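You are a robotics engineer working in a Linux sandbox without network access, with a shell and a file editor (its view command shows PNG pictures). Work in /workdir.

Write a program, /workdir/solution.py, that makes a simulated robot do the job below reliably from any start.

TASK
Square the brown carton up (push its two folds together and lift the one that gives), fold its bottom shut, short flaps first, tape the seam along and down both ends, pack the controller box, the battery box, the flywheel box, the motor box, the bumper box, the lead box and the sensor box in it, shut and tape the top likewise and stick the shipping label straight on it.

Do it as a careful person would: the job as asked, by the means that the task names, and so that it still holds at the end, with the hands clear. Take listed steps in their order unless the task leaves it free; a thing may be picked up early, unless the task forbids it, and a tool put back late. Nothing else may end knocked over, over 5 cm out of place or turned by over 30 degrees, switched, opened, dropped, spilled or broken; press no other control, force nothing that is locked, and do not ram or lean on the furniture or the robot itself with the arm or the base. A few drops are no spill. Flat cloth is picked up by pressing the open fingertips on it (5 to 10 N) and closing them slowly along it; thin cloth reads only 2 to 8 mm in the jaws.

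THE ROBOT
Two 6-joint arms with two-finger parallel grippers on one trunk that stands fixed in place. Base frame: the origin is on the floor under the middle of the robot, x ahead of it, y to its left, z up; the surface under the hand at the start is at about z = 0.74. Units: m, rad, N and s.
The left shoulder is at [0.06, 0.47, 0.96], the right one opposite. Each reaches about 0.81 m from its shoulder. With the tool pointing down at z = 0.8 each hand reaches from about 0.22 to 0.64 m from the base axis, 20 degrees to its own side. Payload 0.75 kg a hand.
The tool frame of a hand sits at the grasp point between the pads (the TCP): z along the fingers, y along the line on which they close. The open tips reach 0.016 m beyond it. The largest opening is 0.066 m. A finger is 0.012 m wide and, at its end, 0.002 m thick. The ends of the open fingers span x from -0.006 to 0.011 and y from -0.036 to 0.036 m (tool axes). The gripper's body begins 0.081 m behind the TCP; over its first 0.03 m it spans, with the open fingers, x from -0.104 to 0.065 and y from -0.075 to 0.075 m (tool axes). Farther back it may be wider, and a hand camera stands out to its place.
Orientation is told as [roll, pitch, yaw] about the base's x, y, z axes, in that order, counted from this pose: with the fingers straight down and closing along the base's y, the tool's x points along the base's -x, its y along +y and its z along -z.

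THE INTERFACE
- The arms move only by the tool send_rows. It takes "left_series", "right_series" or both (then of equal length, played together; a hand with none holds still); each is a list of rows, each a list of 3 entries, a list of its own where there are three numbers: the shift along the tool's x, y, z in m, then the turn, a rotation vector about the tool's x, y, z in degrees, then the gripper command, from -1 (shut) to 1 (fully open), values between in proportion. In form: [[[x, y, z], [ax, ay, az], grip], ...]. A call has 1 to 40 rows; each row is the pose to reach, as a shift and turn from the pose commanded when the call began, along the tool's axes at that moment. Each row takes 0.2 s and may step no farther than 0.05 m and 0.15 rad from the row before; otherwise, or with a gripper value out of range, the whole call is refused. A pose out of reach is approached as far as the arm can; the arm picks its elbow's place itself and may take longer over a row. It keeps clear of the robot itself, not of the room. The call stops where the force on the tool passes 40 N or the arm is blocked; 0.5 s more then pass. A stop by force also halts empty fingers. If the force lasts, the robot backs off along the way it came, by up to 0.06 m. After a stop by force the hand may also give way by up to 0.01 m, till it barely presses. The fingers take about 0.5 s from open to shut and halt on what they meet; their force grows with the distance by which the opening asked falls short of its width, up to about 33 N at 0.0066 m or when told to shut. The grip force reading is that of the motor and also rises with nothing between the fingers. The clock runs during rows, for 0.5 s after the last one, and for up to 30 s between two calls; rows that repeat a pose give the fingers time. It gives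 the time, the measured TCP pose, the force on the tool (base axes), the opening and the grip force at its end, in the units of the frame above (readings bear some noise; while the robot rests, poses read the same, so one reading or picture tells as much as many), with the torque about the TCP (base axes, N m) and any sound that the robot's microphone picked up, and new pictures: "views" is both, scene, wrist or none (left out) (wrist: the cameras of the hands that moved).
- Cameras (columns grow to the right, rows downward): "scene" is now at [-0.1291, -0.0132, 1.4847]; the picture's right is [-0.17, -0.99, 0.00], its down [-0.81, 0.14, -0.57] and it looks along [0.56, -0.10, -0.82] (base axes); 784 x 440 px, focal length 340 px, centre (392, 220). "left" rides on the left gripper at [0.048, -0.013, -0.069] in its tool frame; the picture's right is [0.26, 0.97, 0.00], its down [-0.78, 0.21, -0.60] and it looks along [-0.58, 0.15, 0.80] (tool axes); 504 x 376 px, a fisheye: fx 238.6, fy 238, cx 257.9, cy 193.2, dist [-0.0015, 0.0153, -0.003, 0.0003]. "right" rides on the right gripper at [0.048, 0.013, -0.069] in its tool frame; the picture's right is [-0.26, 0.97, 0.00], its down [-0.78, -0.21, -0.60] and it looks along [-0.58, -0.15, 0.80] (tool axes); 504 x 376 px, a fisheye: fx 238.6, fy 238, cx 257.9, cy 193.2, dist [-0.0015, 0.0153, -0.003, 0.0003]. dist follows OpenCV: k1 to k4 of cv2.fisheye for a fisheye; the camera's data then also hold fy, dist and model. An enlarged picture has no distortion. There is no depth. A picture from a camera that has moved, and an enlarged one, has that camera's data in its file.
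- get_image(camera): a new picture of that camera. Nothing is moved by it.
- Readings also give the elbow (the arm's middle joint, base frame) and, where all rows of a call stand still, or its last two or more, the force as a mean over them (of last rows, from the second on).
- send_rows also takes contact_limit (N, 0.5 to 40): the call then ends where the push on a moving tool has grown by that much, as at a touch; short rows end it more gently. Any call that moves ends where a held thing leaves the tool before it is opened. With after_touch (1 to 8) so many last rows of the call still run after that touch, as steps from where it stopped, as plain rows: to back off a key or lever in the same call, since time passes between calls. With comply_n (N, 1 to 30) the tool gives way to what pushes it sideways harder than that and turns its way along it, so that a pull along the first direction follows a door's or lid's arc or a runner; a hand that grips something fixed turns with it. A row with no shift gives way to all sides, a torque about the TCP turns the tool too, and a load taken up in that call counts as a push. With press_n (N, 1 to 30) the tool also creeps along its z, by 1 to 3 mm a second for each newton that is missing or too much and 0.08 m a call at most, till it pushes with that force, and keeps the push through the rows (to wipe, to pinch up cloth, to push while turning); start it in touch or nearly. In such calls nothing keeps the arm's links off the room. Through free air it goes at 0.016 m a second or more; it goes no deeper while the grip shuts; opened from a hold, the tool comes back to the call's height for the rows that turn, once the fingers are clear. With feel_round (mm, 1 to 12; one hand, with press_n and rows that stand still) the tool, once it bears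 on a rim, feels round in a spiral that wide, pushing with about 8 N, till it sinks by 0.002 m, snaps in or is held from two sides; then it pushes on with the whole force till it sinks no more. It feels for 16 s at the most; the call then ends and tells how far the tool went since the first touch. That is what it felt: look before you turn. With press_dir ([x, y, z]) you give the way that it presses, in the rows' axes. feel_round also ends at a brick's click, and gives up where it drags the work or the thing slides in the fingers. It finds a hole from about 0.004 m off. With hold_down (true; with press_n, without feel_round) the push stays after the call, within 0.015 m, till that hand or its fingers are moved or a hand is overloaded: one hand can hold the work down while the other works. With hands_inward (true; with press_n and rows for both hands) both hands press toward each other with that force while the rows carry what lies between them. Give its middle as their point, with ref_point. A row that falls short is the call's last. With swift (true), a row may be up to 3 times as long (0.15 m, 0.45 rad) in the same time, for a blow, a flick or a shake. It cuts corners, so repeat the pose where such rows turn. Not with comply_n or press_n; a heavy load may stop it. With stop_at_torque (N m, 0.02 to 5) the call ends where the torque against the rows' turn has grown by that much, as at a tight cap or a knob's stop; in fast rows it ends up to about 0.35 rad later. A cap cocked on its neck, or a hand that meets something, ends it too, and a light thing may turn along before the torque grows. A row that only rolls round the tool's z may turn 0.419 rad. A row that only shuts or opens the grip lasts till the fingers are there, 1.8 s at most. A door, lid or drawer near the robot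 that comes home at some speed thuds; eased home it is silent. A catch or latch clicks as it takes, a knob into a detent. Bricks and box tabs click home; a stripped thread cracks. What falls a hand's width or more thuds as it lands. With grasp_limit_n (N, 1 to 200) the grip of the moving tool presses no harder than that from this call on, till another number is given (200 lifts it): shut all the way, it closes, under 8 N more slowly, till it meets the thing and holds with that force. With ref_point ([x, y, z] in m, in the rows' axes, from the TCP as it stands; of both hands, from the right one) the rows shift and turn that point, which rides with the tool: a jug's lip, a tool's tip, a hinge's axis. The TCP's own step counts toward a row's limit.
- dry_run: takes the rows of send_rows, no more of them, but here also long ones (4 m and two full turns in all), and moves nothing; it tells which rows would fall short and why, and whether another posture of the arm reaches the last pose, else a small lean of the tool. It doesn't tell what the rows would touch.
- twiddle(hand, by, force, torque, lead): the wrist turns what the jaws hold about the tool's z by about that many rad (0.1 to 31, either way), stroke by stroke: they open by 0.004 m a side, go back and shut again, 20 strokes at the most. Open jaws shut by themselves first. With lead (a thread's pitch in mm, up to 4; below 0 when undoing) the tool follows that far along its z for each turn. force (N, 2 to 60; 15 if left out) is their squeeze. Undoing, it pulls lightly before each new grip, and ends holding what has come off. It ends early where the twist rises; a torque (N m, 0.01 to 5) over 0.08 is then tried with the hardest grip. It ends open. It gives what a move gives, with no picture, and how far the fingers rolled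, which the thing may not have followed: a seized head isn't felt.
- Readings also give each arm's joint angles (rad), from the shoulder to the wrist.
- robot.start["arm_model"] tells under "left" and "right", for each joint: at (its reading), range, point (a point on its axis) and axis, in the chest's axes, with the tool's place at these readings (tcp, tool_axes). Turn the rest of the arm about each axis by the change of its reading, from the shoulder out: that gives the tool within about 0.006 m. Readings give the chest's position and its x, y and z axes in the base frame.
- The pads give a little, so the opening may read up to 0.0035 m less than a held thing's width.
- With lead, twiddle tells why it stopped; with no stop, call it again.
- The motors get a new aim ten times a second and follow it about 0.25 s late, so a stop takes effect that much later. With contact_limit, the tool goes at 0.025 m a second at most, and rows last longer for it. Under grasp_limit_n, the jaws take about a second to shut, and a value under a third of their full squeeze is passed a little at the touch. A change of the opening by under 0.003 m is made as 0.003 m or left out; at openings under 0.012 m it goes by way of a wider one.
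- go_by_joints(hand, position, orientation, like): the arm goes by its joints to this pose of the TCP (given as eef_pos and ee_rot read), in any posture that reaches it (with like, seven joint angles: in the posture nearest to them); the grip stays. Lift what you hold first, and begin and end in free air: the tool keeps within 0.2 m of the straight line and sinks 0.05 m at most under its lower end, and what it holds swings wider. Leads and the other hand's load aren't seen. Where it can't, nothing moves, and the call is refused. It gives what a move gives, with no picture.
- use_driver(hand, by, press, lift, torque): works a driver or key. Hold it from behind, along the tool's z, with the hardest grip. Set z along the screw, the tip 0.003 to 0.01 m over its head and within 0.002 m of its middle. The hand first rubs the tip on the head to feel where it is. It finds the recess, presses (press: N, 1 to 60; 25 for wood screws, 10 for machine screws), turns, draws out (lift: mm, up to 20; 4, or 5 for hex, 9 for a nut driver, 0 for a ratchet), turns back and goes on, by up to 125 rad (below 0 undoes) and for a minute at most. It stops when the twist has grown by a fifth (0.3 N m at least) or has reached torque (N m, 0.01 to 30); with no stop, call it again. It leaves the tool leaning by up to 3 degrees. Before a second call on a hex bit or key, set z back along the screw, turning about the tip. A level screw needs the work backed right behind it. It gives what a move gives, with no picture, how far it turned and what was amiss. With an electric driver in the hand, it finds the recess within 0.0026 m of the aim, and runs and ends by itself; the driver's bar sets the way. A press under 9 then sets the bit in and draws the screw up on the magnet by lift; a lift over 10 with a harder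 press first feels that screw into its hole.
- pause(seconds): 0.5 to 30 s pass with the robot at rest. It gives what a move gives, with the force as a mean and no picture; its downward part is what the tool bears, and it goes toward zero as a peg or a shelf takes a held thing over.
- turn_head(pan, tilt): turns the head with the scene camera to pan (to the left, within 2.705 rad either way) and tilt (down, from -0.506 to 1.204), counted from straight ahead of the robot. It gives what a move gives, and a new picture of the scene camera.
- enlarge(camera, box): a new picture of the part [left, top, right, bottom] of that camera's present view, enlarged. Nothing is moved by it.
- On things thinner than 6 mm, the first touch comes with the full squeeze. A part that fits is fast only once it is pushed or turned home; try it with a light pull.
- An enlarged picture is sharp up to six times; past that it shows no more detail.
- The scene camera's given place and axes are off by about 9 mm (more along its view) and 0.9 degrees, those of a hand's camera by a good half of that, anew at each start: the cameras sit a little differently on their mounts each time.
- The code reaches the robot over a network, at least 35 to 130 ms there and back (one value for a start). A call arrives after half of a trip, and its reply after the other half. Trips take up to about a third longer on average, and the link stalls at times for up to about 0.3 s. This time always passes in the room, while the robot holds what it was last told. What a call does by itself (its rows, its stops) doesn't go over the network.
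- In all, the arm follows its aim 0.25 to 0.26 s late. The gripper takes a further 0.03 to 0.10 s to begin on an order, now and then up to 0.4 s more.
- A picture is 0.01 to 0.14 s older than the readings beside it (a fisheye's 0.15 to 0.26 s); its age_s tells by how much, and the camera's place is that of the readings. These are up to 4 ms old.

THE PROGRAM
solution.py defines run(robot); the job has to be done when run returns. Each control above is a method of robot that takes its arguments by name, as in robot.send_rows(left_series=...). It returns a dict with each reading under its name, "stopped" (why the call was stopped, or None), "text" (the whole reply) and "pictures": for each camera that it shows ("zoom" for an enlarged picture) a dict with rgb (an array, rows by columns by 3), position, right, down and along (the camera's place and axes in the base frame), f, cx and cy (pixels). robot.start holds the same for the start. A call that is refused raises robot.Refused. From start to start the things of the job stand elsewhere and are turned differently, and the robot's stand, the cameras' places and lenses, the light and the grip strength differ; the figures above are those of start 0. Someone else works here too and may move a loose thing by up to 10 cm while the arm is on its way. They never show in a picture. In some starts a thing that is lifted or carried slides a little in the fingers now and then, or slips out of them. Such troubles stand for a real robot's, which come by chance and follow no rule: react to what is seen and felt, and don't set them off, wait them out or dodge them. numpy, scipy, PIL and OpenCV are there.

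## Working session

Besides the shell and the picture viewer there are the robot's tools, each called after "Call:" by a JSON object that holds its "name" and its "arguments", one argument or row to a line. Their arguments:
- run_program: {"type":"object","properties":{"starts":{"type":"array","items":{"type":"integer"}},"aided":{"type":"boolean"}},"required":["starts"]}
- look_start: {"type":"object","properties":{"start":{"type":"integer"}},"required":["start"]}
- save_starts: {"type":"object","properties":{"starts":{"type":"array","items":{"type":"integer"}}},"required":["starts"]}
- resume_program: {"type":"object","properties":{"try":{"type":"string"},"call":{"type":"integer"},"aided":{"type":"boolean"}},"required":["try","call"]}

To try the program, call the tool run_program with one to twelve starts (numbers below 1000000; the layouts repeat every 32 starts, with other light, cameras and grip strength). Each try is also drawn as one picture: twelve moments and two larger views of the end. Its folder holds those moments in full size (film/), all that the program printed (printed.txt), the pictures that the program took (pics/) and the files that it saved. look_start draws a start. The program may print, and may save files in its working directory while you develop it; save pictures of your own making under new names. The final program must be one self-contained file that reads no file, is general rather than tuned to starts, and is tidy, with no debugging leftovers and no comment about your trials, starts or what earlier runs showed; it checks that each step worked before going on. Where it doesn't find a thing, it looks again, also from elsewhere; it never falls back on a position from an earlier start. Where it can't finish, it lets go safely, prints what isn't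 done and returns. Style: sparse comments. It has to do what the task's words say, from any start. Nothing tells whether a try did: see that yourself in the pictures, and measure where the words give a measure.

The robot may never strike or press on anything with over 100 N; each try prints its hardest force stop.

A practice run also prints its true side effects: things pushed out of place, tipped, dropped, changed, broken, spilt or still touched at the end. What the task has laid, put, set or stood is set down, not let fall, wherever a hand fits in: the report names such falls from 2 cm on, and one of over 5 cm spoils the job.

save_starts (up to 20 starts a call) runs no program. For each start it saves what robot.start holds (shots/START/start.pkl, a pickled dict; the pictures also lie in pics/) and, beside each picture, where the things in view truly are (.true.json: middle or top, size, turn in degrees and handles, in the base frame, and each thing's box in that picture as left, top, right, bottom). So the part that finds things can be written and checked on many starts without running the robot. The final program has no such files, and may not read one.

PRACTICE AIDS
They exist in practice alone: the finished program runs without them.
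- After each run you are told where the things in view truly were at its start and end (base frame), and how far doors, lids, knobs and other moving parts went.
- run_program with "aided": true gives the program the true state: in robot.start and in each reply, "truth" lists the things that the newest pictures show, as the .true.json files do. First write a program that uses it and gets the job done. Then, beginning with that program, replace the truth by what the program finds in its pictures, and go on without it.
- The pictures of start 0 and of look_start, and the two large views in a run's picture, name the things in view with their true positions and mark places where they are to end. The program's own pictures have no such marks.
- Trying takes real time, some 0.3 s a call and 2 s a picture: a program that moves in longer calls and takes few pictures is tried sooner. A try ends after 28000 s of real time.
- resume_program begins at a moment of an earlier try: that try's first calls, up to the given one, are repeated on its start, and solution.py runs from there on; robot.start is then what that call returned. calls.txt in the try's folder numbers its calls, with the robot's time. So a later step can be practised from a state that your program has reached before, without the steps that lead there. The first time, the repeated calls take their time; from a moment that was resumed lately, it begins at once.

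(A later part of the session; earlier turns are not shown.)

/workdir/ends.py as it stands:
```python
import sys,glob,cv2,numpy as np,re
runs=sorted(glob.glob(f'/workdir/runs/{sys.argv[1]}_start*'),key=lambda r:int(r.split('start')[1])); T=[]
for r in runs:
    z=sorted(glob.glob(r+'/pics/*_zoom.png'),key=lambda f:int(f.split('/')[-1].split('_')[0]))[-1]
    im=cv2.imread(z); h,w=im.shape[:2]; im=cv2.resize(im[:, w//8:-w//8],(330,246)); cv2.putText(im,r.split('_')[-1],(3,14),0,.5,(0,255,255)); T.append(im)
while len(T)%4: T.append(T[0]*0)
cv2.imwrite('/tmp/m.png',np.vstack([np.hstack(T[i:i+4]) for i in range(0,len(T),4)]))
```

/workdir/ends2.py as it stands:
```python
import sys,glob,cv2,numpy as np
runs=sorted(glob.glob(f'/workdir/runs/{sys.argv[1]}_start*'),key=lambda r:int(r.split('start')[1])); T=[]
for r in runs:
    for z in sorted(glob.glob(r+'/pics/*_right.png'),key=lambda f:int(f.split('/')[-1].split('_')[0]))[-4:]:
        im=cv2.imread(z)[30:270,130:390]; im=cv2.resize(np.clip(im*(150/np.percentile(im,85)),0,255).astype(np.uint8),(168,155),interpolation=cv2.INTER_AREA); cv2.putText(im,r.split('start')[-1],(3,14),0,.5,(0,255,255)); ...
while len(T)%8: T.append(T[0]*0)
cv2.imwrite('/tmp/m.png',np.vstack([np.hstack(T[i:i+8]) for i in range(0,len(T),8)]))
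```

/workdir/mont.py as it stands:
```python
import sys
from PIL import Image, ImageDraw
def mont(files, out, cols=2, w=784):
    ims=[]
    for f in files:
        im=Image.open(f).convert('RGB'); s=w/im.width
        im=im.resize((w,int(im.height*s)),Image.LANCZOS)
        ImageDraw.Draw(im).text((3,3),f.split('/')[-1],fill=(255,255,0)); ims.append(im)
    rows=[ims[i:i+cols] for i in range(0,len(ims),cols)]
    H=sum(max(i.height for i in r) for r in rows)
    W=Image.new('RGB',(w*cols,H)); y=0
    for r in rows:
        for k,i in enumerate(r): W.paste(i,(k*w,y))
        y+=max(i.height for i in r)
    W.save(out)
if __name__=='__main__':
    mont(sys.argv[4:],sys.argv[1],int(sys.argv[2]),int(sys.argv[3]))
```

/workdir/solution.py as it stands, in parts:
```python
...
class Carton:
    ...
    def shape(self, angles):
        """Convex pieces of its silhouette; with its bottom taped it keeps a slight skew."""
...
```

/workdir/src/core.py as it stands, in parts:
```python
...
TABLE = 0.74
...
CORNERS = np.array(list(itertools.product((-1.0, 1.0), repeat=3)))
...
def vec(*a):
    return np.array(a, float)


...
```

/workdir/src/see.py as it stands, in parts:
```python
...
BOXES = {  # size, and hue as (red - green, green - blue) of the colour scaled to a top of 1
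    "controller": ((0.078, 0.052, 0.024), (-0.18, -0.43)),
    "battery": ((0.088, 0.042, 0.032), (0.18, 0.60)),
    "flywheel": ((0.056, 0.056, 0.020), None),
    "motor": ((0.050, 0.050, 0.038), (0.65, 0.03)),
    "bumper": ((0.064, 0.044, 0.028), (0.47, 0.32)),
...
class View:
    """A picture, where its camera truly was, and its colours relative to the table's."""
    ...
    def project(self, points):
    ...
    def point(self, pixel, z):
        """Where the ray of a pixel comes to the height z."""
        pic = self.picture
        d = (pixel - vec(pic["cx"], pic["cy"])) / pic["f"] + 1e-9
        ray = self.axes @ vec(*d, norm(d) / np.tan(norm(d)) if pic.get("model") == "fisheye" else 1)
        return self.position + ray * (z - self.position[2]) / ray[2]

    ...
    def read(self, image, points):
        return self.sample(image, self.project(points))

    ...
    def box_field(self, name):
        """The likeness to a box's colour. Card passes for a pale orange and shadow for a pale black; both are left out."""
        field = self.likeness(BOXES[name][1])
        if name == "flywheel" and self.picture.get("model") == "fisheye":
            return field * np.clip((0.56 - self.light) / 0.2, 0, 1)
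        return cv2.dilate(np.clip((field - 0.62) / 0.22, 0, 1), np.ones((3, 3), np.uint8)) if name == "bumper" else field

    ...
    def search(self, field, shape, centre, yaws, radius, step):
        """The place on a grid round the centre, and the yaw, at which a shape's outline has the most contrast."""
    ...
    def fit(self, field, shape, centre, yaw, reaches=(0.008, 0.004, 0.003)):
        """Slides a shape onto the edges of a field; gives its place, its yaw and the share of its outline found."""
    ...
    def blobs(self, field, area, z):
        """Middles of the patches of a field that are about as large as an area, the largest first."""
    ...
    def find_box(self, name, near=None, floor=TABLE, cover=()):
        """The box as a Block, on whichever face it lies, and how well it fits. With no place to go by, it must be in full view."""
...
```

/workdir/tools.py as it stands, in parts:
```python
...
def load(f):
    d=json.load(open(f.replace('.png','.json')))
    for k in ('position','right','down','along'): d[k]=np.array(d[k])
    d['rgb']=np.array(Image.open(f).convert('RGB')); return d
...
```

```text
truly, at the end (base frame, m): brown carton middle [0.488, 0.001, 0.792], turned -65.0 degrees; controller box middle [0.378, 0.03, 0.759], turned 116.0 degrees; brown carton inside top [0.409, -0.037, 0.748], turned -65.0 degrees; battery box middle [0.379, 0.028, 0.787], turned -64.0 degrees; flywheel box middle [0.411, -0.038, 0.753], turned -155.0 degrees; motor box middle [0.41, -0.038, 0.782], turned 115.0 degrees; bumper box middle [0.442, -0.104, 0.761], turned -65.0 degrees; lead box middle [0.441, -0.105, 0.788], turned -65.0 degrees; sensor box middle [0.41, -0.036, 0.812], turned 25.0 degrees; shipping label middle [0.442, -0.018, 0.845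], turned 26.0 degrees; red tape gun middle [0.486, -0.402, 0.769], turned 6.0 degrees
truly, parts that move: brown carton back bottom flap turns from 90 (shut) to 0 (open) degrees: 0 at the start, -0.2 to 90.4 on the way, 90 at the end; brown carton front bottom flap turns from 90 (shut) to 0 (open) degrees: 0 at the start, 0 to 90.4 on the way, 90 at the end; brown carton left bottom flap turns from 90 (shut) to 0 (open) degrees: 0 at the start, -0.6 to 154 on the way, 89.7 at the end; brown carton back wall turns from 90 (shut) to 0 (open) degrees: 178 at the start, 45 to 178 on the way, 88.2 at the end; brown carton left wall turns from 90 (shut) to 0 (open) degrees: 2 at the start, 2 to 95.8 on the way, 91.8 at the end; brown carton back top flap turns from 90 (shut) to 0 (open) degrees: 0 at the start, 0 to 90.3 on the way, 90 at the end; brown carton front top flap turns from 90 (shut) to 0 (open) degrees: 0 at the start, -0.4 to 90.3 on the way, 90.2 at the end; brown carton left top flap turns from 90 (shut) to 0 (open) degrees: 0 at the start, -0.3 to 106.5 on the way, 89.9 at the end
The carton is packed, taped and labelled.

start 186: the program ran to its end; ended at 5702 s after 2376 calls; force stops 6, the hardest at 53 N; side effects: none; picture: runs/162_start186/film.png
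truly, at the start (base frame, m): brown carton middle [0.354, 0.021, 0.742], turned -85.0 degrees; controller box middle [0.487, 0.222, 0.752], turned -86.0 degrees; brown carton inside top [0.31, 0.017, 0.828], turned -85.0 degrees; battery box middle [0.536, 0.445, 0.756], turned 109.0 degrees; flywheel box middle [0.588, -0.041, 0.75], turned -57.0 degrees; motor box middle [0.334, 0.335, 0.759], turned 46.0 degrees; bumper box middle [0.353, 0.248, 0.754], turned -108.0 degrees; lead box middle [0.587, 0.11, 0.753], turned 27.0 degrees; sensor box middle [0.611, 0.297, 0.751], turned -77.0 degrees; shipping label middle [0.73, -0.216, 0.815], turned -94.0 degrees; brown carton back wall middle [0.368, -0.149, 0.752], turned to 178.0 degrees (shut 90.0, open 0.0); brown carton back bottom flap middle [0.274, -0.156, 0.752], turned to 0.0 degrees (shut 90.0, open 0.0); brown carton back top flap middle [0.461, -0.141, 0.752], turned to 0.0 degrees (shut 90.0, open 0.0); brown carton left wall middle [0.351, 0.056, 0.749], turned to 2.0 degrees (shut 90.0, open 0.0); brown carton front bottom flap middle [0.261, 0.013, 0.742], turned to 0.0 degrees (shut 90.0, open 0.0); brown carton left bottom flap middle [0.262, 0.049, 0.749], turned to 0.0 degrees (shut 90.0, open 0.0)
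truly, at the end (base frame, m): brown carton middle [0.471, -0.098, 0.876], turned 122.0 degrees; controller box middle [0.432, 0.526, 0.752], turned 1.0 degrees; brown carton inside top [0.397, -0.144, 0.921], turned 122.0 degrees; battery box middle [0.536, 0.445, 0.756], turned 109.0 degrees; flywheel box middle [0.404, 0.42, 0.75], turned 90.0 degrees; motor box middle [0.334, 0.335, 0.759], turned 46.0 degrees; bumper box middle [0.324, 0.527, 0.754], turned -179.0 degrees; lead box middle [0.441, 0.333, 0.753], turned 0.0 degrees; sensor box middle [0.611, 0.297, 0.751], turned -77.0 degrees; shipping label middle [0.73, -0.216, 0.815], turned -94.0 degrees; brown carton left wall middle [0.463, -0.25, 0.876], turned to 92.0 degrees (shut 90.0, open 0.0); brown carton left bottom flap middle [0.439, -0.214, 0.921], turned to 92.5 degrees (shut 90.0, open 0.0); red tape gun middle [0.626, -0.623, 0.781], turned 88.0 degrees; brown carton back bottom flap middle [0.363, -0.172, 0.927], turned to 89.6 degrees (shut 90.0, open 0.0); brown carton back wall middle [0.326, -0.195, 0.876], turned to 88.0 degrees (shut 90.0, open 0.0); brown carton left top flap middle [0.463, -0.251, 0.787], turned to -0.5 degrees (shut 90.0, open 0.0)
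truly, parts that move: brown carton back wall turns from 90 (shut) to 0 (open) degrees: 178 at the start, 45 to 178 on the way, 88 at the end; brown carton back bottom flap turns from 90 (shut) to 0 (open) degrees: 0 at the start, -1.5 to 90.4 on the way, 89.6 at the end; brown carton back top flap turns from 90 (shut) to 0 (open) degrees: 0 at the start, -9.6 to 0 on the way, -0.1 at the end; brown carton left wall turns from 90 (shut) to 0 (open) degrees: 2 at the start, 2 to 135 on the way, 92 at the end; brown carton front bottom flap turns from 90 (shut) to 0 (open) degrees: 0 at the start, 0 to 90.4 on the way, 90.1 at the end; brown carton left bottom flap turns from 90 (shut) to 0 (open) degrees: 0 at the start, -7.3 to 152.9 on the way, 92.5 at the end; brown carton left top flap turns from 90 (shut) to 0 (open) degrees: 0 at the start, -0.7 to 0.2 on the way, -0.5 at the end; brown carton front top flap turns from 90 (shut) to 0 (open) degrees: 0 at the start, -0.2 to 1.1 on the way, 0.6 at the end
Trouble: the flat carton cannot be brought to its place.
Trouble: the tape gun cannot be brought back.
Trouble: the tape gun cannot be brought back.
Trouble: the tape gun cannot be brought back.
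Trouble: the tape gun cannot be brought back.
Trouble: the tape gun cannot be brought back.
Trouble: the tape gun cannot be brought back.
Trouble: the tape gun cannot be brought back.
Trouble: the tape gun cannot be brought back.
Not done: taping the other end, laying it down, standing it upright, packing the boxes, shutting and taping its top, turning it round, taping the other end, sticking the label on, pressing it down, laying the tape gun back.

start 187: the program ran to its end; ended at 2117 s after 1061 calls; force stops 0; side effects: none; picture: runs/162_start187/film.png
truly, at the start (base frame, m): brown carton middle [0.355, -0.084, 0.742], turned -77.0 degrees; controller box middle [0.325, 0.167, 0.752], turned 179.0 degrees; brown carton inside top [0.312, -0.094, 0.828], turned -77.0 degrees; battery box middle [0.429, 0.226, 0.756], turned 13.0 degrees; flywheel box middle [0.571, 0.002, 0.75], turned -104.0 degrees; motor box middle [0.373, 0.308, 0.759], turned 87.0 degrees; bumper box middle [0.541, 0.116, 0.754], turned -10.0 degrees; lead box middle [0.585, -0.143, 0.753], turned 87.0 degrees; sensor box middle [0.561, 0.243, 0.751], turned 36.0 degrees; shipping label middle [0.666, -0.418, 0.815], turned -70.0 degrees; brown carton front bottom flap middle [0.264, -0.105, 0.742], turned to 0.0 degrees (shut 90.0, open 0.0); brown carton back bottom flap middle [0.303, -0.27, 0.752], turned to 0.0 degrees (shut 90.0, open 0.0); brown carton left bottom flap middle [0.26, -0.07, 0.749], turned to 0.0 degrees (shut 90.0, open 0.0); brown carton back wall middle [0.394, -0.249, 0.752], turned to 178.0 degrees (shut 90.0, open 0.0); brown carton left wall middle [0.347, -0.049, 0.749], turned to 2.0 degrees (shut 90.0, open 0.0); brown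 carton front top flap middle [0.447, -0.062, 0.742], turned to 0.0 degrees (shut 90.0, open 0.0)
truly, at the end (base frame, m): brown carton middle [0.458, 0.002, 0.792], turned -64.0 degrees; controller box middle [0.343, 0.033, 0.759], turned -63.0 degrees; brown carton inside top [0.38, -0.035, 0.748], turned -64.0 degrees; battery box middle [0.345, 0.032, 0.787], turned 116.0 degrees; flywheel box middle [0.378, -0.036, 0.753], turned 26.0 degrees; motor box middle [0.377, -0.037, 0.782], turned -154.0 degrees; bumper box middle [0.412, -0.106, 0.761], turned 116.0 degrees; lead box middle [0.413, -0.104, 0.788], turned -63.0 degrees; sensor box middle [0.378, -0.035, 0.812], turned -154.0 degrees; shipping label middle [0.416, -0.014, 0.845], turned 25.0 degrees; red tape gun middle [0.407, -0.466, 0.769], turned 5.0 degrees
truly, parts that move: brown carton front bottom flap turns from 90 (shut) to 0 (open) degrees: 0 at the start, 0 to 90.4 on the way, 90 at the end; brown carton back bottom flap turns from 90 (shut) to 0 (open) degrees: 0 at the start, -1 to 90.4 on the way, 90 at the end; brown carton left bottom flap turns from 90 (shut) to 0 (open) degrees: 0 at the start, -0.8 to 154 on the way, 89.7 at the end; brown carton back wall turns from 90 (shut) to 0 (open) degrees: 178 at the start, 45 to 178 on the way, 88.2 at the end; brown carton left wall turns from 90 (shut) to 0 (open) degrees: 2 at the start, 2 to 95.4 on the way, 91.9 at the end; brown carton front top flap turns from 90 (shut) to 0 (open) degrees: 0 at the start, -0.5 to 90.3 on the way, 90.1 at the end; brown carton left top flap turns from 90 (shut) to 0 (open) degrees: 0 at the start, -0.8 to 106.2 on the way, 89.9 at the end; brown carton back top flap turns from 90 (shut) to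 0 (open) degrees: 0 at the start, -1.2 to 90.3 on the way, 89.9 at the end
The carton is packed, taped and labelled.

start 188: the program ran to its end; ended at 2361 s after 1114 calls; force stops 0; side effects: controller box was let fall 4 cm into its place; picture: runs/162_start188/film.png
truly, at the start (base frame, m): brown carton middle [0.369, -0.042, 0.742], turned -84.0 degrees; controller box middle [0.64, 0.081, 0.752], turned -69.0 degrees; brown carton inside top [0.325, -0.046, 0.828], turned -84.0 degrees; battery box middle [0.514, 0.128, 0.756], turned 137.0 degrees; flywheel box middle [0.413, 0.227, 0.75], turned 33.0 degrees; motor box middle [0.465, 0.354, 0.759], turned -173.0 degrees; bumper box middle [0.569, 0.286, 0.754], turned 107.0 degrees; lead box middle [0.586, -0.096, 0.753], turned -88.0 degrees; sensor box middle [0.299, 0.215, 0.751], turned -72.0 degrees; shipping label middle [0.705, -0.376, 0.815], turned -85.0 degrees; brown carton left wall middle [0.366, -0.007, 0.749], turned to 2.0 degrees (shut 90.0, open 0.0); brown carton left bottom flap middle [0.276, -0.017, 0.749], turned to 0.0 degrees (shut 90.0, open 0.0); brown carton left top flap middle [0.455, 0.003, 0.749], turned to 0.0 degrees (shut 90.0, open 0.0); brown carton back bottom flap middle [0.295, -0.221, 0.752], turned to 0.0 degrees (shut 90.0, open 0.0); brown carton back wall middle [0.388, -0.21, 0.752], turned to 178.0 degrees (shut 90.0, open 0.0); brown carton front bottom flap middle [0.276, -0.052, 0.742], turned to 0.0 degrees (shut 90.0, open 0.0)
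truly, at the end (base frame, m): brown carton middle [0.294, -0.043, 0.792], turned 122.0 degrees; controller box middle [0.463, 0.231, 0.779], turned 12.0 degrees; battery box middle [0.339, 0.33, 0.756], turned 0.0 degrees; flywheel box middle [0.325, 0.42, 0.75], turned -90.0 degrees; motor box middle [0.465, 0.354, 0.759], turned -173.0 degrees; bumper box middle [0.569, 0.286, 0.754], turned 107.0 degrees; lead box middle [0.428, 0.438, 0.753], turned -180.0 degrees; sensor box middle [0.299, 0.215, 0.751], turned -72.0 degrees; shipping label middle [0.705, -0.376, 0.815], turned -85.0 degrees; red tape gun middle [0.446, -0.438, 0.769], turned 12.0 degrees
truly, parts that move: brown carton left wall turns from 90 (shut) to 0 (open) degrees: 2 at the start, 2 to 93.7 on the way, 92.1 at the end; brown carton left bottom flap turns from 90 (shut) to 0 (open) degrees: 0 at the start, -0.1 to 154.5 on the way, 90.4 at the end; brown carton left top flap turns from 90 (shut) to 0 (open) degrees: 0 at the start, -0.4 to 1.1 on the way, -0.3 at the end; brown carton back bottom flap turns from 90 (shut) to 0 (open) degrees: 0 at the start, -0.4 to 90.4 on the way, 90.1 at the end; brown carton back wall turns from 90 (shut) to 0 (open) degrees: 178 at the start, 45 to 178 on the way, 87.9 at the end; brown carton front bottom flap turns from 90 (shut) to 0 (open) degrees: 0 at the start, -0.6 to 90.4 on the way, 90.2 at the end; brown carton back top flap turns from 90 (shut) to 0 (open) degrees: 0 at the start, -0.3 to 0 on the way, -0.3 at the end; brown carton right bottom flap turns from 90 (shut) to 0 (open) degrees: -0 at the start, -1.1 to 154.3 on the way, 90.2 at the end
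Trouble: the controller box cannot be packed.
Trouble: the controller box cannot be packed.
Trouble: the controller box cannot be packed.
Trouble: the controller box cannot be packed.
Not done: packing the boxes, shutting and taping its top, turning it round, taping the other end, sticking the label on, pressing it down.

start 189: the program ran to its end; ended at 2097 s after 1049 calls; force stops 0; side effects: none; picture: runs/162_start189/film.png
truly, at the start (base frame, m): brown carton middle [0.39, 0.072, 0.742], turned -91.0 degrees; controller box middle [0.445, 0.28, 0.752], turned 17.0 degrees; brown carton inside top [0.346, 0.072, 0.828], turned -91.0 degrees; battery box middle [0.325, 0.366, 0.756], turned 116.0 degrees; flywheel box middle [0.602, 0.137, 0.75], turned 10.0 degrees; motor box middle [0.284, 0.25, 0.759], turned -170.0 degrees; bumper box middle [0.635, 0.327, 0.754], turned 57.0 degrees; lead box middle [0.578, -0.069, 0.753], turned -67.0 degrees; sensor box middle [0.449, 0.404, 0.751], turned 156.0 degrees; shipping label middle [0.708, -0.23, 0.815], turned -106.0 degrees; brown carton back bottom flap middle [0.293, -0.097, 0.752], turned to 0.0 degrees (shut 90.0, open 0.0); brown carton front bottom flap middle [0.296, 0.073, 0.742], turned to 0.0 degrees (shut 90.0, open 0.0); brown carton left bottom flap middle [0.301, 0.108, 0.749], turned to 0.0 degrees (shut 90.0, open 0.0); brown carton back wall middle [0.387, -0.098, 0.752], turned to 178.0 degrees (shut 90.0, open 0.0); brown carton left wall middle [0.391, 0.107, 0.749], turned to 2.0 degrees (shut 90.0, open 0.0); brown carton back top flap middle [0.481, -0.1, 0.752], turned to 0.0 degrees (shut 90.0, open 0.0)
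truly, at the end (base frame, m): brown carton middle [0.454, -0.002, 0.792], turned -65.0 degrees; controller box middle [0.344, 0.026, 0.759], turned 116.0 degrees; brown carton inside top [0.376, -0.039, 0.748], turned -65.0 degrees; battery box middle [0.341, 0.025, 0.787], turned -65.0 degrees; flywheel box middle [0.377, -0.043, 0.753], turned -64.0 degrees; motor box middle [0.375, -0.04, 0.782], turned 117.0 degrees; bumper box middle [0.406, -0.104, 0.761], turned -64.0 degrees; lead box middle [0.409, -0.106, 0.788], turned -63.0 degrees; sensor box middle [0.374, -0.042, 0.812], turned -154.0 degrees; shipping label middle [0.41, -0.02, 0.845], turned 25.0 degrees; red tape gun middle [0.468, -0.389, 0.769], turned 18.0 degrees
truly, parts that move: brown carton back bottom flap turns from 90 (shut) to 0 (open) degrees: 0 at the start, -1 to 90.4 on the way, 90 at the end; brown carton front bottom flap turns from 90 (shut) to 0 (open) degrees: 0 at the start, -0.1 to 90.4 on the way, 90 at the end; brown carton left bottom flap turns from 90 (shut) to 0 (open) degrees: 0 at the start, -0.3 to 153.1 on the way, 89.7 at the end; brown carton back wall turns from 90 (shut) to 0 (open) degrees: 178 at the start, 45 to 178 on the way, 88.3 at the end; brown carton left wall turns from 90 (shut) to 0 (open) degrees: 2 at the start, 2 to 95.8 on the way, 91.7 at the end; brown carton back top flap turns from 90 (shut) to 0 (open) degrees: 0 at the start, -0.7 to 90.3 on the way, 89.9 at the end; brown carton right bottom flap turns from 90 (shut) to 0 (open) degrees: -0 at the start, -1.8 to 154.6 on the way, 89.7 at the end; brown carton left top flap turns from 90 (shut) to 0 (open) degrees: 0 at the start, -0.7 to 104.3 on the way, 89.9 at the end
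The carton is packed, taped and labelled.

start 190: the program ran to its end; ended at 2040 s after 1052 calls; force stops 0; side effects: none; picture: runs/162_start190/film.png
truly, at the start (base frame, m): brown carton middle [0.378, -0.008, 0.742], turned -75.0 degrees; controller box middle [0.397, 0.246, 0.752], turned 104.0 degrees; brown carton inside top [0.335, -0.019, 0.828], turned -75.0 degrees; battery box middle [0.302, 0.368, 0.756], turned -69.0 degrees; flywheel box middle [0.518, 0.182, 0.75], turned 3.0 degrees; motor box middle [0.63, 0.084, 0.759], turned -172.0 degrees; bumper box middle [0.625, 0.194, 0.754], turned -87.0 degrees; lead box middle [0.596, -0.044, 0.753], turned 35.0 degrees; sensor box middle [0.517, 0.337, 0.751], turned 160.0 degrees; shipping label middle [0.67, -0.337, 0.815], turned -108.0 degrees; brown carton back bottom flap middle [0.332, -0.196, 0.752], turned to 0.0 degrees (shut 90.0, open 0.0); brown carton back wall middle [0.422, -0.172, 0.752], turned to 178.0 degrees (shut 90.0, open 0.0); brown carton front bottom flap middle [0.288, -0.032, 0.742], turned to 0.0 degrees (shut 90.0, open 0.0); brown carton left top flap middle [0.456, 0.05, 0.749], turned to 0.0 degrees (shut 90.0, open 0.0); brown carton left bottom flap middle [0.282, 0.003, 0.749], turned to 0.0 degrees (shut 90.0, open 0.0); brown carton left wall middle [0.369, 0.026, 0.749], turned to 2.0 degrees (shut 90.0, open 0.0)
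truly, at the end (base frame, m): brown carton middle [0.448, 0.003, 0.792], turned -63.0 degrees; controller box middle [0.337, 0.03, 0.759], turned -64.0 degrees; brown carton inside top [0.37, -0.036, 0.748], turned -63.0 degrees; battery box middle [0.335, 0.03, 0.787], turned 118.0 degrees; flywheel box middle [0.369, -0.038, 0.753], turned 117.0 degrees; motor box middle [0.372, -0.038, 0.782], turned -62.0 degrees; bumper box middle [0.404, -0.102, 0.761], turned -62.0 degrees; lead box middle [0.403, -0.101, 0.788], turned -63.0 degrees; sensor box middle [0.371, -0.037, 0.812], turned -153.0 degrees; shipping label middle [0.406, -0.011, 0.845], turned 27.0 degrees; red tape gun middle [0.405, -0.364, 0.769], turned 6.0 degrees
truly, parts that move: brown carton back bottom flap turns from 90 (shut) to 0 (open) degrees: 0 at the start, -0.4 to 90.4 on the way, 90 at the end; brown carton back wall turns from 90 (shut) to 0 (open) degrees: 178 at the start, 45 to 178 on the way, 88.6 at the end; brown carton front bottom flap turns from 90 (shut) to 0 (open) degrees: 0 at the start, 0 to 90.4 on the way, 90 at the end; brown carton left top flap turns from 90 (shut) to 0 (open) degrees: 0 at the start, -0.4 to 105.5 on the way, 89.9 at the end; brown carton left bottom flap turns from 90 (shut) to 0 (open) degrees: 0 at the start, -0.3 to 153.2 on the way, 89.7 at the end; brown carton left wall turns from 90 (shut) to 0 (open) degrees: 2 at the start, 2 to 135 on the way, 91.4 at the end; brown carton back top flap turns from 90 (shut) to 0 (open) degrees: 0 at the start, 0 to 90.3 on the way, 89.9 at the end; brown carton front top flap turns from 90 (shut) to 0 (open) degrees: 0 at the start, -0.2 to 90.3 on the way, 90.2 at the end
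The carton is packed, taped and labelled.

start 191: the program ran to its end; ended at 2148 s after 1089 calls; force stops 0; side effects: none; picture: runs/162_start191/film.png
truly, at the start (base frame, m): brown carton middle [0.436, 0.087, 0.742], turned -87.0 degrees; controller box middle [0.411, 0.301, 0.752], turned -19.0 degrees; brown carton inside top [0.391, 0.085, 0.828], turned -87.0 degrees; battery box middle [0.343, 0.427, 0.756], turned -164.0 degrees; flywheel box middle [0.581, 0.361, 0.75], turned -9.0 degrees; motor box middle [0.315, 0.278, 0.759], turned 2.0 degrees; bumper box middle [0.619, 0.232, 0.754], turned 150.0 degrees; lead box middle [0.636, 0.078, 0.753], turned -40.0 degrees; sensor box middle [0.464, 0.411, 0.751], turned -108.0 degrees; shipping label middle [0.657, -0.202, 0.815], turned -76.0 degrees; brown carton back bottom flap middle [0.35, -0.088, 0.752], turned to 0.0 degrees (shut 90.0, open 0.0); brown carton back wall middle [0.444, -0.083, 0.752], turned to 178.0 degrees (shut 90.0, open 0.0); brown carton front bottom flap middle [0.342, 0.082, 0.742], turned to 0.0 degrees (shut 90.0, open 0.0); brown carton left bottom flap middle [0.344, 0.117, 0.749], turned to 0.0 degrees (shut 90.0, open 0.0); brown carton back top flap middle [0.538, -0.078, 0.752], turned to 0.0 degrees (shut 90.0, open 0.0); brown carton left wall middle [0.434, 0.122, 0.749], turned to 2.0 degrees (shut 90.0, open 0.0)
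truly, at the end (base frame, m): brown carton middle [0.459, 0.001, 0.792], turned -65.0 degrees; controller box middle [0.346, 0.035, 0.759], turned -65.0 degrees; brown carton inside top [0.381, -0.036, 0.748], turned -65.0 degrees; battery box middle [0.348, 0.032, 0.787], turned -66.0 degrees; flywheel box middle [0.381, -0.037, 0.753], turned 116.0 degrees; motor box middle [0.379, -0.038, 0.782], turned 114.0 degrees; bumper box middle [0.41, -0.101, 0.761], turned 115.0 degrees; lead box middle [0.414, -0.105, 0.788], turned -64.0 degrees; sensor box middle [0.38, -0.036, 0.812], turned 26.0 degrees; shipping label middle [0.417, -0.02, 0.845], turned 25.0 degrees; red tape gun middle [0.419, -0.297, 0.769], turned 2.0 degrees
truly, parts that move: brown carton back bottom flap turns from 90 (shut) to 0 (open) degrees: 0 at the start, -0.6 to 90.4 on the way, 90 at the end; brown carton back wall turns from 90 (shut) to 0 (open) degrees: 178 at the start, 45 to 178 on the way, 88.1 at the end; brown carton front bottom flap turns from 90 (shut) to 0 (open) degrees: 0 at the start, 0 to 90.4 on the way, 90 at the end; brown carton left bottom flap turns from 90 (shut) to 0 (open) degrees: 0 at the start, -1.2 to 153.9 on the way, 89.7 at the end; brown carton back top flap turns from 90 (shut) to 0 (open) degrees: 0 at the start, -1.7 to 90.3 on the way, 89.9 at the end; brown carton left wall turns from 90 (shut) to 0 (open) degrees: 2 at the start, 2 to 97 on the way, 91.9 at the end; brown carton left top flap turns from 90 (shut) to 0 (open) degrees: 0 at the start, -0.5 to 104.5 on the way, 89.9 at the end; brown carton front top flap turns from 90 (shut) to 0 (open) degrees: 0 at the start, -0.3 to 90.3 on the way, 90.2 at the end
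The carton is packed, taped and labelled.

start 192: the program ran to its end; ended at 2320 s after 1138 calls; force stops 0; side effects: none; picture: runs/162_start192/film.png
truly, at the start (base frame, m): brown carton middle [0.402, -0.029, 0.742], turned -94.0 degrees; controller box middle [0.504, 0.351, 0.752], turned -90.0 degrees; brown carton inside top [0.357, -0.026, 0.828], turned -94.0 degrees; battery box middle [0.346, 0.275, 0.756], turned 169.0 degrees; flywheel box middle [0.573, -0.086, 0.75], turned 89.0 degrees; motor box middle [0.469, 0.225, 0.759], turned -131.0 degrees; bumper box middle [0.613, 0.326, 0.754], turned -10.0 degrees; lead box middle [0.589, -0.2, 0.753], turned 131.0 degrees; sensor box middle [0.63, 0.07, 0.751], turned 156.0 degrees; shipping label middle [0.682, -0.331, 0.815], turned -88.0 degrees; brown carton back bottom flap middle [0.295, -0.191, 0.752], turned to 0.0 degrees (shut 90.0, open 0.0); brown carton left wall middle [0.404, 0.006, 0.749], turned to 2.0 degrees (shut 90.0, open 0.0); brown carton back wall middle [0.388, -0.199, 0.752], turned to 178.0 degrees (shut 90.0, open 0.0); brown carton left bottom flap middle [0.315, 0.013, 0.749], turned to 0.0 degrees (shut 90.0, open 0.0); brown carton left top flap middle [0.494, -0.001, 0.749], turned to 0.0 degrees (shut 90.0, open 0.0); brown carton front bottom flap middle [0.308, -0.022, 0.742], turned to 0.0 degrees (shut 90.0, open 0.0)
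truly, at the end (base frame, m): brown carton middle [0.441, 0.01, 0.792], turned -63.0 degrees; controller box middle [0.324, 0.04, 0.759], turned 119.0 degrees; brown carton inside top [0.363, -0.029, 0.748], turned -63.0 degrees; battery box middle [0.326, 0.038, 0.787], turned 117.0 degrees; flywheel box middle [0.36, -0.029, 0.753], turned 28.0 degrees; motor box middle [0.363, -0.031, 0.782], turned -61.0 degrees; bumper box middle [0.396, -0.094, 0.761], turned -62.0 degrees; lead box middle [0.392, -0.095, 0.788], turned -63.0 degrees; sensor box middle [0.363, -0.031, 0.812], turned 27.0 degrees; shipping label middle [0.399, -0.012, 0.845], turned 27.0 degrees; red tape gun middle [0.465, -0.428, 0.769], turned -12.0 degrees
truly, parts that move: brown carton back bottom flap turns from 90 (shut) to 0 (open) degrees: 0 at the start, -1 to 90.4 on the way, 90 at the end; brown carton left wall turns from 90 (shut) to 0 (open) degrees: 2 at the start, 2 to 94.7 on the way, 91.7 at the end; brown carton back wall turns from 90 (shut) to 0 (open) degrees: 178 at the start, 45 to 178 on the way, 88.3 at the end; brown carton left bottom flap turns from 90 (shut) to 0 (open) degrees: 0 at the start, -0.5 to 153.1 on the way, 89.7 at the end; brown carton left top flap turns from 90 (shut) to 0 (open) degrees: 0 at the start, 0 to 102 on the way, 89.9 at the end; brown carton front bottom flap turns from 90 (shut) to 0 (open) degrees: 0 at the start, -0.4 to 90.4 on the way, 90 at the end; brown carton back top flap turns from 90 (shut) to 0 (open) degrees: 0 at the start, -1.1 to 90.3 on the way, 89.9 at the end; brown carton front top flap turns from 90 (shut) to 0 (open) degrees: 0 at the start, -1.2 to 90.3 on the way, 90.2 at the end
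The carton is packed, taped and labelled.

start 193: the program ran to its end; ended at 2115 s after 1095 calls; force stops 0; side effects: none; picture: runs/162_start193/film.png
truly, at the start (base frame, m): brown carton middle [0.417, -0.105, 0.742], turned -90.0 degrees; controller box middle [0.465, 0.075, 0.752], turned -106.0 degrees; brown carton inside top [0.372, -0.105, 0.828], turned -90.0 degrees; battery box middle [0.331, 0.24, 0.756], turned 174.0 degrees; flywheel box middle [0.632, -0.171, 0.75], turned 14.0 degrees; motor box middle [0.287, 0.041, 0.759], turned -163.0 degrees; bumper box middle [0.338, 0.142, 0.754], turned -97.0 degrees; lead box middle [0.565, 0.105, 0.753], turned 107.0 degrees; sensor box middle [0.627, 0.19, 0.751], turned 164.0 degrees; shipping label middle [0.673, -0.392, 0.815], turned -104.0 degrees; brown carton back wall middle [0.417, -0.275, 0.752], turned to 178.0 degrees (shut 90.0, open 0.0); brown carton front bottom flap middle [0.323, -0.105, 0.742], turned to 0.0 degrees (shut 90.0, open 0.0); brown carton back bottom flap middle [0.323, -0.275, 0.752], turned to 0.0 degrees (shut 90.0, open 0.0); brown carton left wall middle [0.417, -0.07, 0.749], turned to 2.0 degrees (shut 90.0, open 0.0); brown carton left bottom flap middle [0.327, -0.07, 0.749], turned to 0.0 degrees (shut 90.0, open 0.0); brown carton front top flap middle [0.511, -0.105, 0.742], turned to 0.0 degrees (shut 90.0, open 0.0)
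truly, at the end (base frame, m): brown carton middle [0.455, 0.009, 0.792], turned -65.0 degrees; controller box middle [0.346, 0.038, 0.759], turned 115.0 degrees; brown carton inside top [0.376, -0.028, 0.748], turned -65.0 degrees; battery box middle [0.345, 0.042, 0.787], turned -65.0 degrees; flywheel box middle [0.379, -0.035, 0.755], turned -65.0 degrees; motor box middle [0.375, -0.025, 0.784], turned -155.0 degrees; bumper box middle [0.411, -0.097, 0.761], turned -65.0 degrees; lead box middle [0.409, -0.097, 0.788], turned 115.0 degrees; sensor box middle [0.375, -0.026, 0.814], turned -154.0 degrees; shipping label middle [0.411, -0.01, 0.845], turned 26.0 degrees; red tape gun middle [0.452, -0.474, 0.769], turned 3.0 degrees
truly, parts that move: brown carton back wall turns from 90 (shut) to 0 (open) degrees: 178 at the start, 45 to 178 on the way, 88.7 at the end; brown carton front bottom flap turns from 90 (shut) to 0 (open) degrees: 0 at the start, -0.3 to 90.4 on the way, 90 at the end; brown carton back bottom flap turns from 90 (shut) to 0 (open) degrees: 0 at the start, -0.5 to 90.4 on the way, 90 at the end; brown carton left wall turns from 90 (shut) to 0 (open) degrees: 2 at the start, 2 to 95.9 on the way, 91.3 at the end; brown carton left bottom flap turns from 90 (shut) to 0 (open) degrees: 0 at the start, -1.3 to 153.8 on the way, 89.7 at the end; brown carton front top flap turns from 90 (shut) to 0 (open) degrees: 0 at the start, -0.7 to 90.3 on the way, 90.2 at the end; brown carton right bottom flap turns from 90 (shut) to 0 (open) degrees: -0 at the start, -1 to 154.4 on the way, 89.7 at the end; brown carton left top flap turns from 90 (shut) to 0 (open) degrees: 0 at the start, -0.1 to 103.3 on the way, 89.9 at the end
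The carton is packed, taped and labelled.
```

```bash
cd /workdir; P=runs/162_start188/pics; F=$(ls $P | grep -E "(left|zoom).png" | sort -n | awk -F_ '$1+0>640' | sed "s|^|$P/|"); L=$(echo "$F" | grep left | head -20); Q=runs/162_start186/pics; G=$(ls $Q | grep -E "right.png" | sort -n | tail -n +10 | awk 'NR%4==1' | head -6 | sed "s|^|$Q/|"); python3 mont.py /tmp/m.png 7 260 $L $(echo "$F" | grep zoom | tail -2) $G; echo "$F" | grep -c left
```

```text
34
```

View /tmp/m.png

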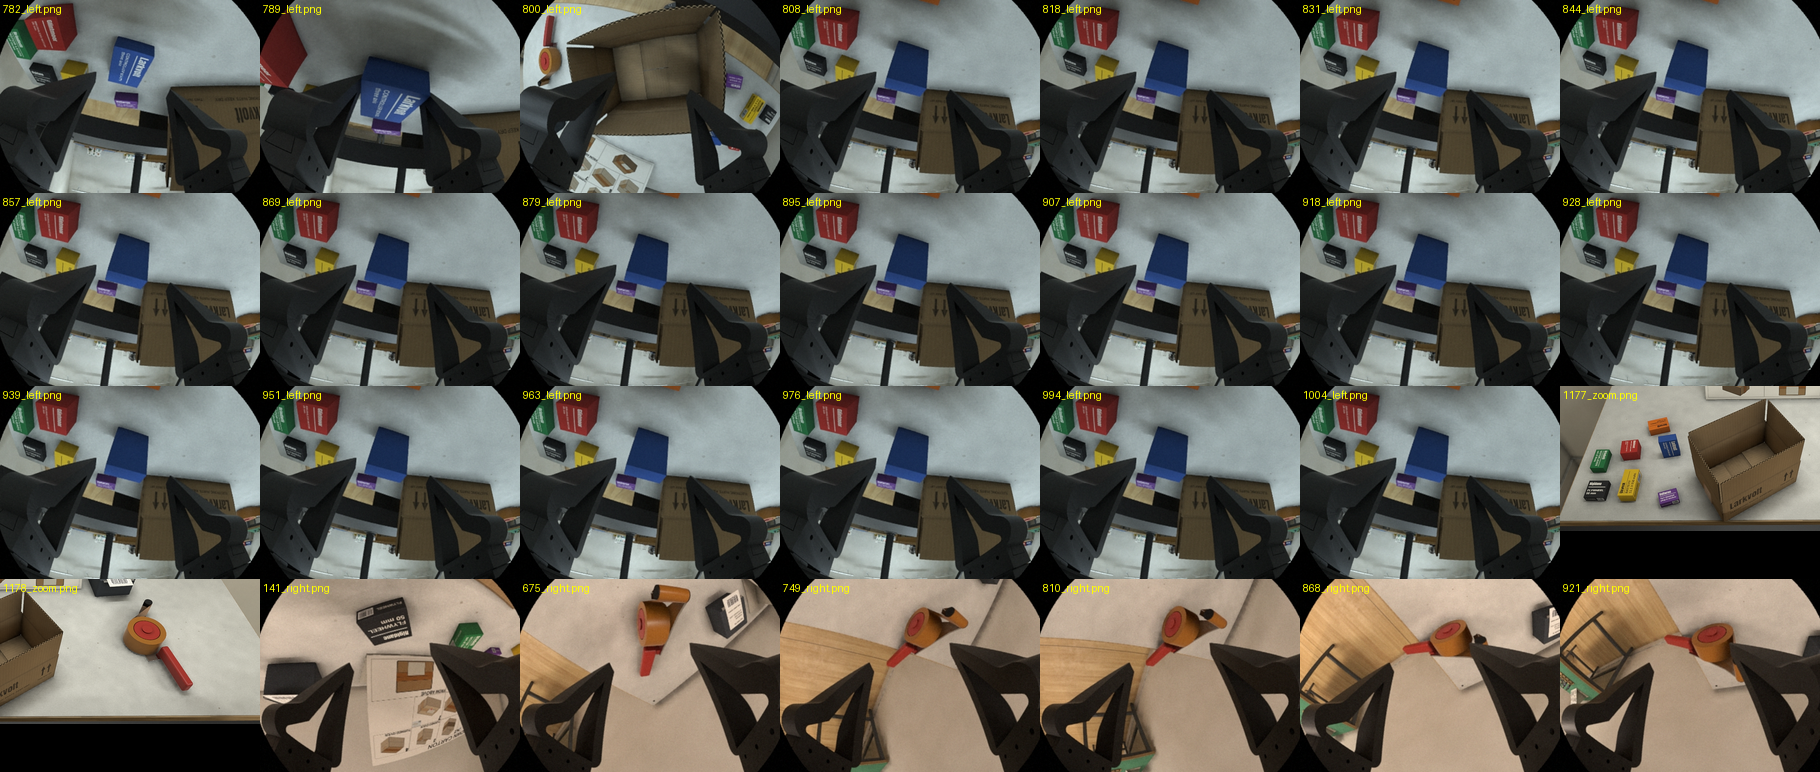

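View /workdir/runs/162_start186/film.png

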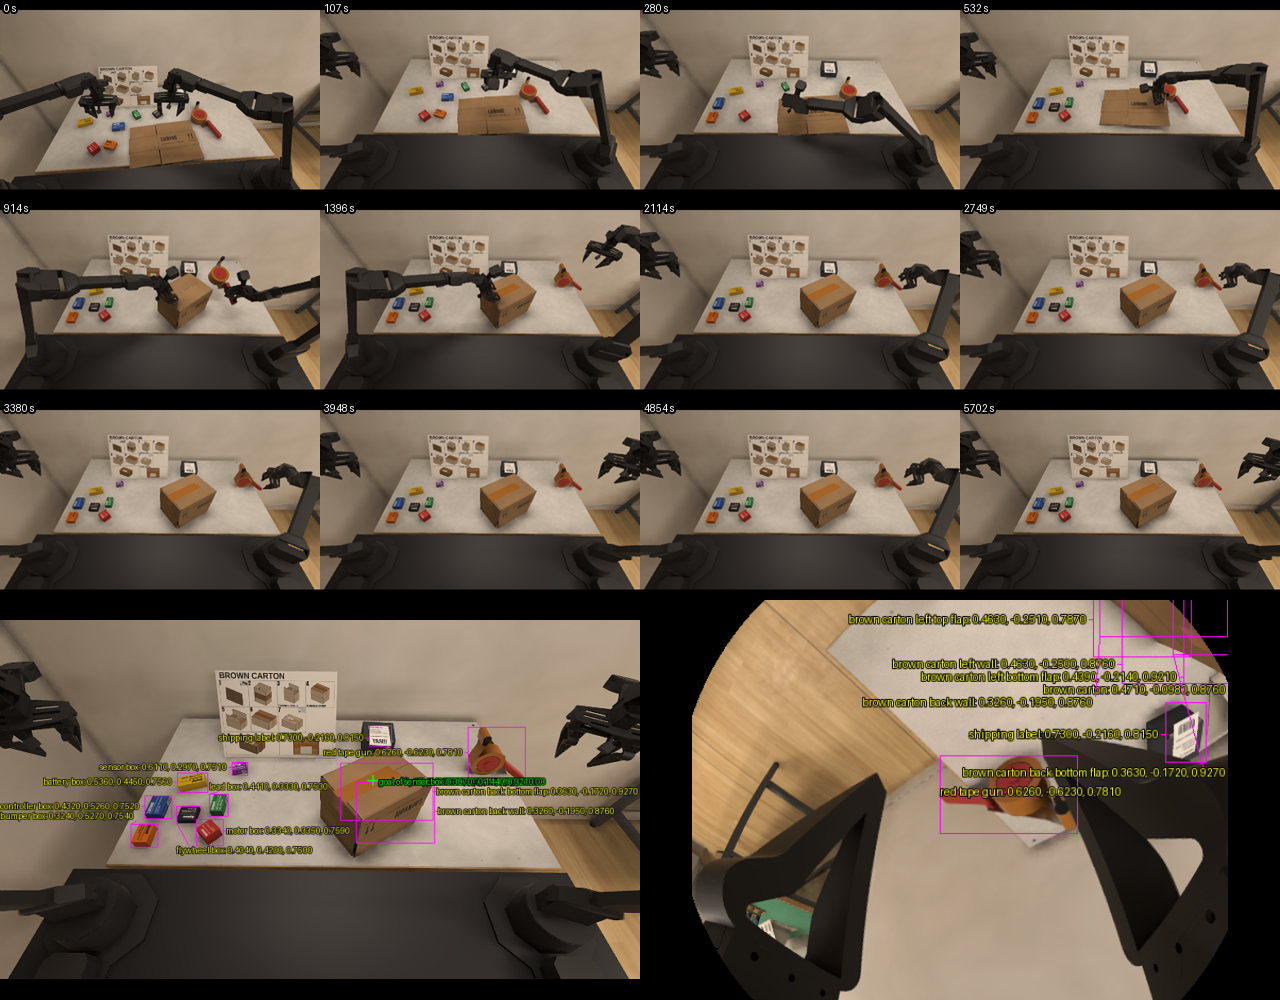

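```bash
cd /workdir && cat > /tmp/t.py <<'E'
exec(open('/workdir/off.py').read())
P='runs/162_start188/pics/'
import os
fs=sorted(os.listdir(P),key=lambda f:int(f.split('_')[0]))
zs=[f for f in fs if f.endswith('zoom.png') and 800<int(f.split('_')[0])<830]
white=View(load(P+'006_scene.png')).white
for f in zs[:3]+['808_left.png']:
    p=load(P+f); v=View(p,white=white) if 'zoom' in f else View(p)
    b,s=v.find_box('controller'); print(f,b and (b.centre,b.size,round(b.yaw)),round(s,2))
    field=v.box_field('controller'); size=BOXES['controller'][0]
    for order in ((0,1,2),(0,2,1),(1,2,0)):
        x,y,z=(size[k] for k in order); shape=[CORNERS*(x,y,z)/2]
        for spot in v.blobs(field,size[0]*size[1],TABLE+0.015)[:1]:
          for sp in (vec(*spot[:2],TABLE+z/2), v.point(v.project(spot),TABLE+z/2)):
            c,yaw,sh=v.fit(field,shape,*v.search(field,shape,sp,range(0,180,12),0.024,0.004)); print('   ',order,c,round(yaw),round(sh,2))
E
timeout 60 python3 /tmp/t.py
```

```text
804_zoom.png (array([0.471, 0.225, 0.779]), array([0.052, 0.024, 0.078]), 108) 0.82
    (0, 1, 2) [0.495 0.234 0.752] 20 0.64
    (0, 1, 2) [0.495 0.235 0.752] 20 0.6
    (0, 2, 1) [0.464 0.237 0.766] 25 0.45
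    (0, 2, 1) [0.465 0.237 0.766] 25 0.43
    (1, 2, 0) [0.471 0.225 0.779] 108 0.82
    (1, 2, 0) [0.471 0.225 0.779] 108 0.79
805_zoom.png None 0.0
814_zoom.png (array([0.471, 0.225, 0.779]), array([0.052, 0.024, 0.078]), 109) 0.83
    (0, 1, 2) [0.495 0.234 0.752] 20 0.58
    (0, 1, 2) [0.495 0.234 0.752] 20 0.61
    (0, 2, 1) [0.464 0.237 0.766] 25 0.46
    (0, 2, 1) [0.465 0.237 0.766] 25 0.44
    (1, 2, 0) [0.471 0.225 0.779] 109 0.83
    (1, 2, 0) [0.471 0.225 0.779] 109 0.81
808_left.png (array([0.435, 0.224, 0.752]), array([0.078, 0.052, 0.024]), 10) 0.51
    (0, 1, 2) [0.435 0.224 0.752] 10 0.51
    (0, 1, 2) [0.402 0.205 0.752] 100 0.6
    (0, 2, 1) [0.45  0.218 0.766] 50 0.45
    (0, 2, 1) [0.451 0.218 0.766] 49 0.43
    (1, 2, 0) [0.462 0.228 0.779] 102 0.43
    (1, 2, 0) [0.461 0.232 0.779] 101 0.46
```

```bash
cd /workdir && md5sum solution.py; python3 ends.py 162; cp /tmp/m.png /tmp/m1.png; python3 ends2.py 162; python3 -c "
import cv2,numpy as np
a,b=cv2.imread('/tmp/m1.png'),cv2.imread('/tmp/m.png'); cv2.imwrite('/tmp/m2.png',np.vstack([a,b[:,:a.shape[1]]]))"
```

```text
17bc1e8511fae1de3be4c3cfb9cdc93a  solution.py
```

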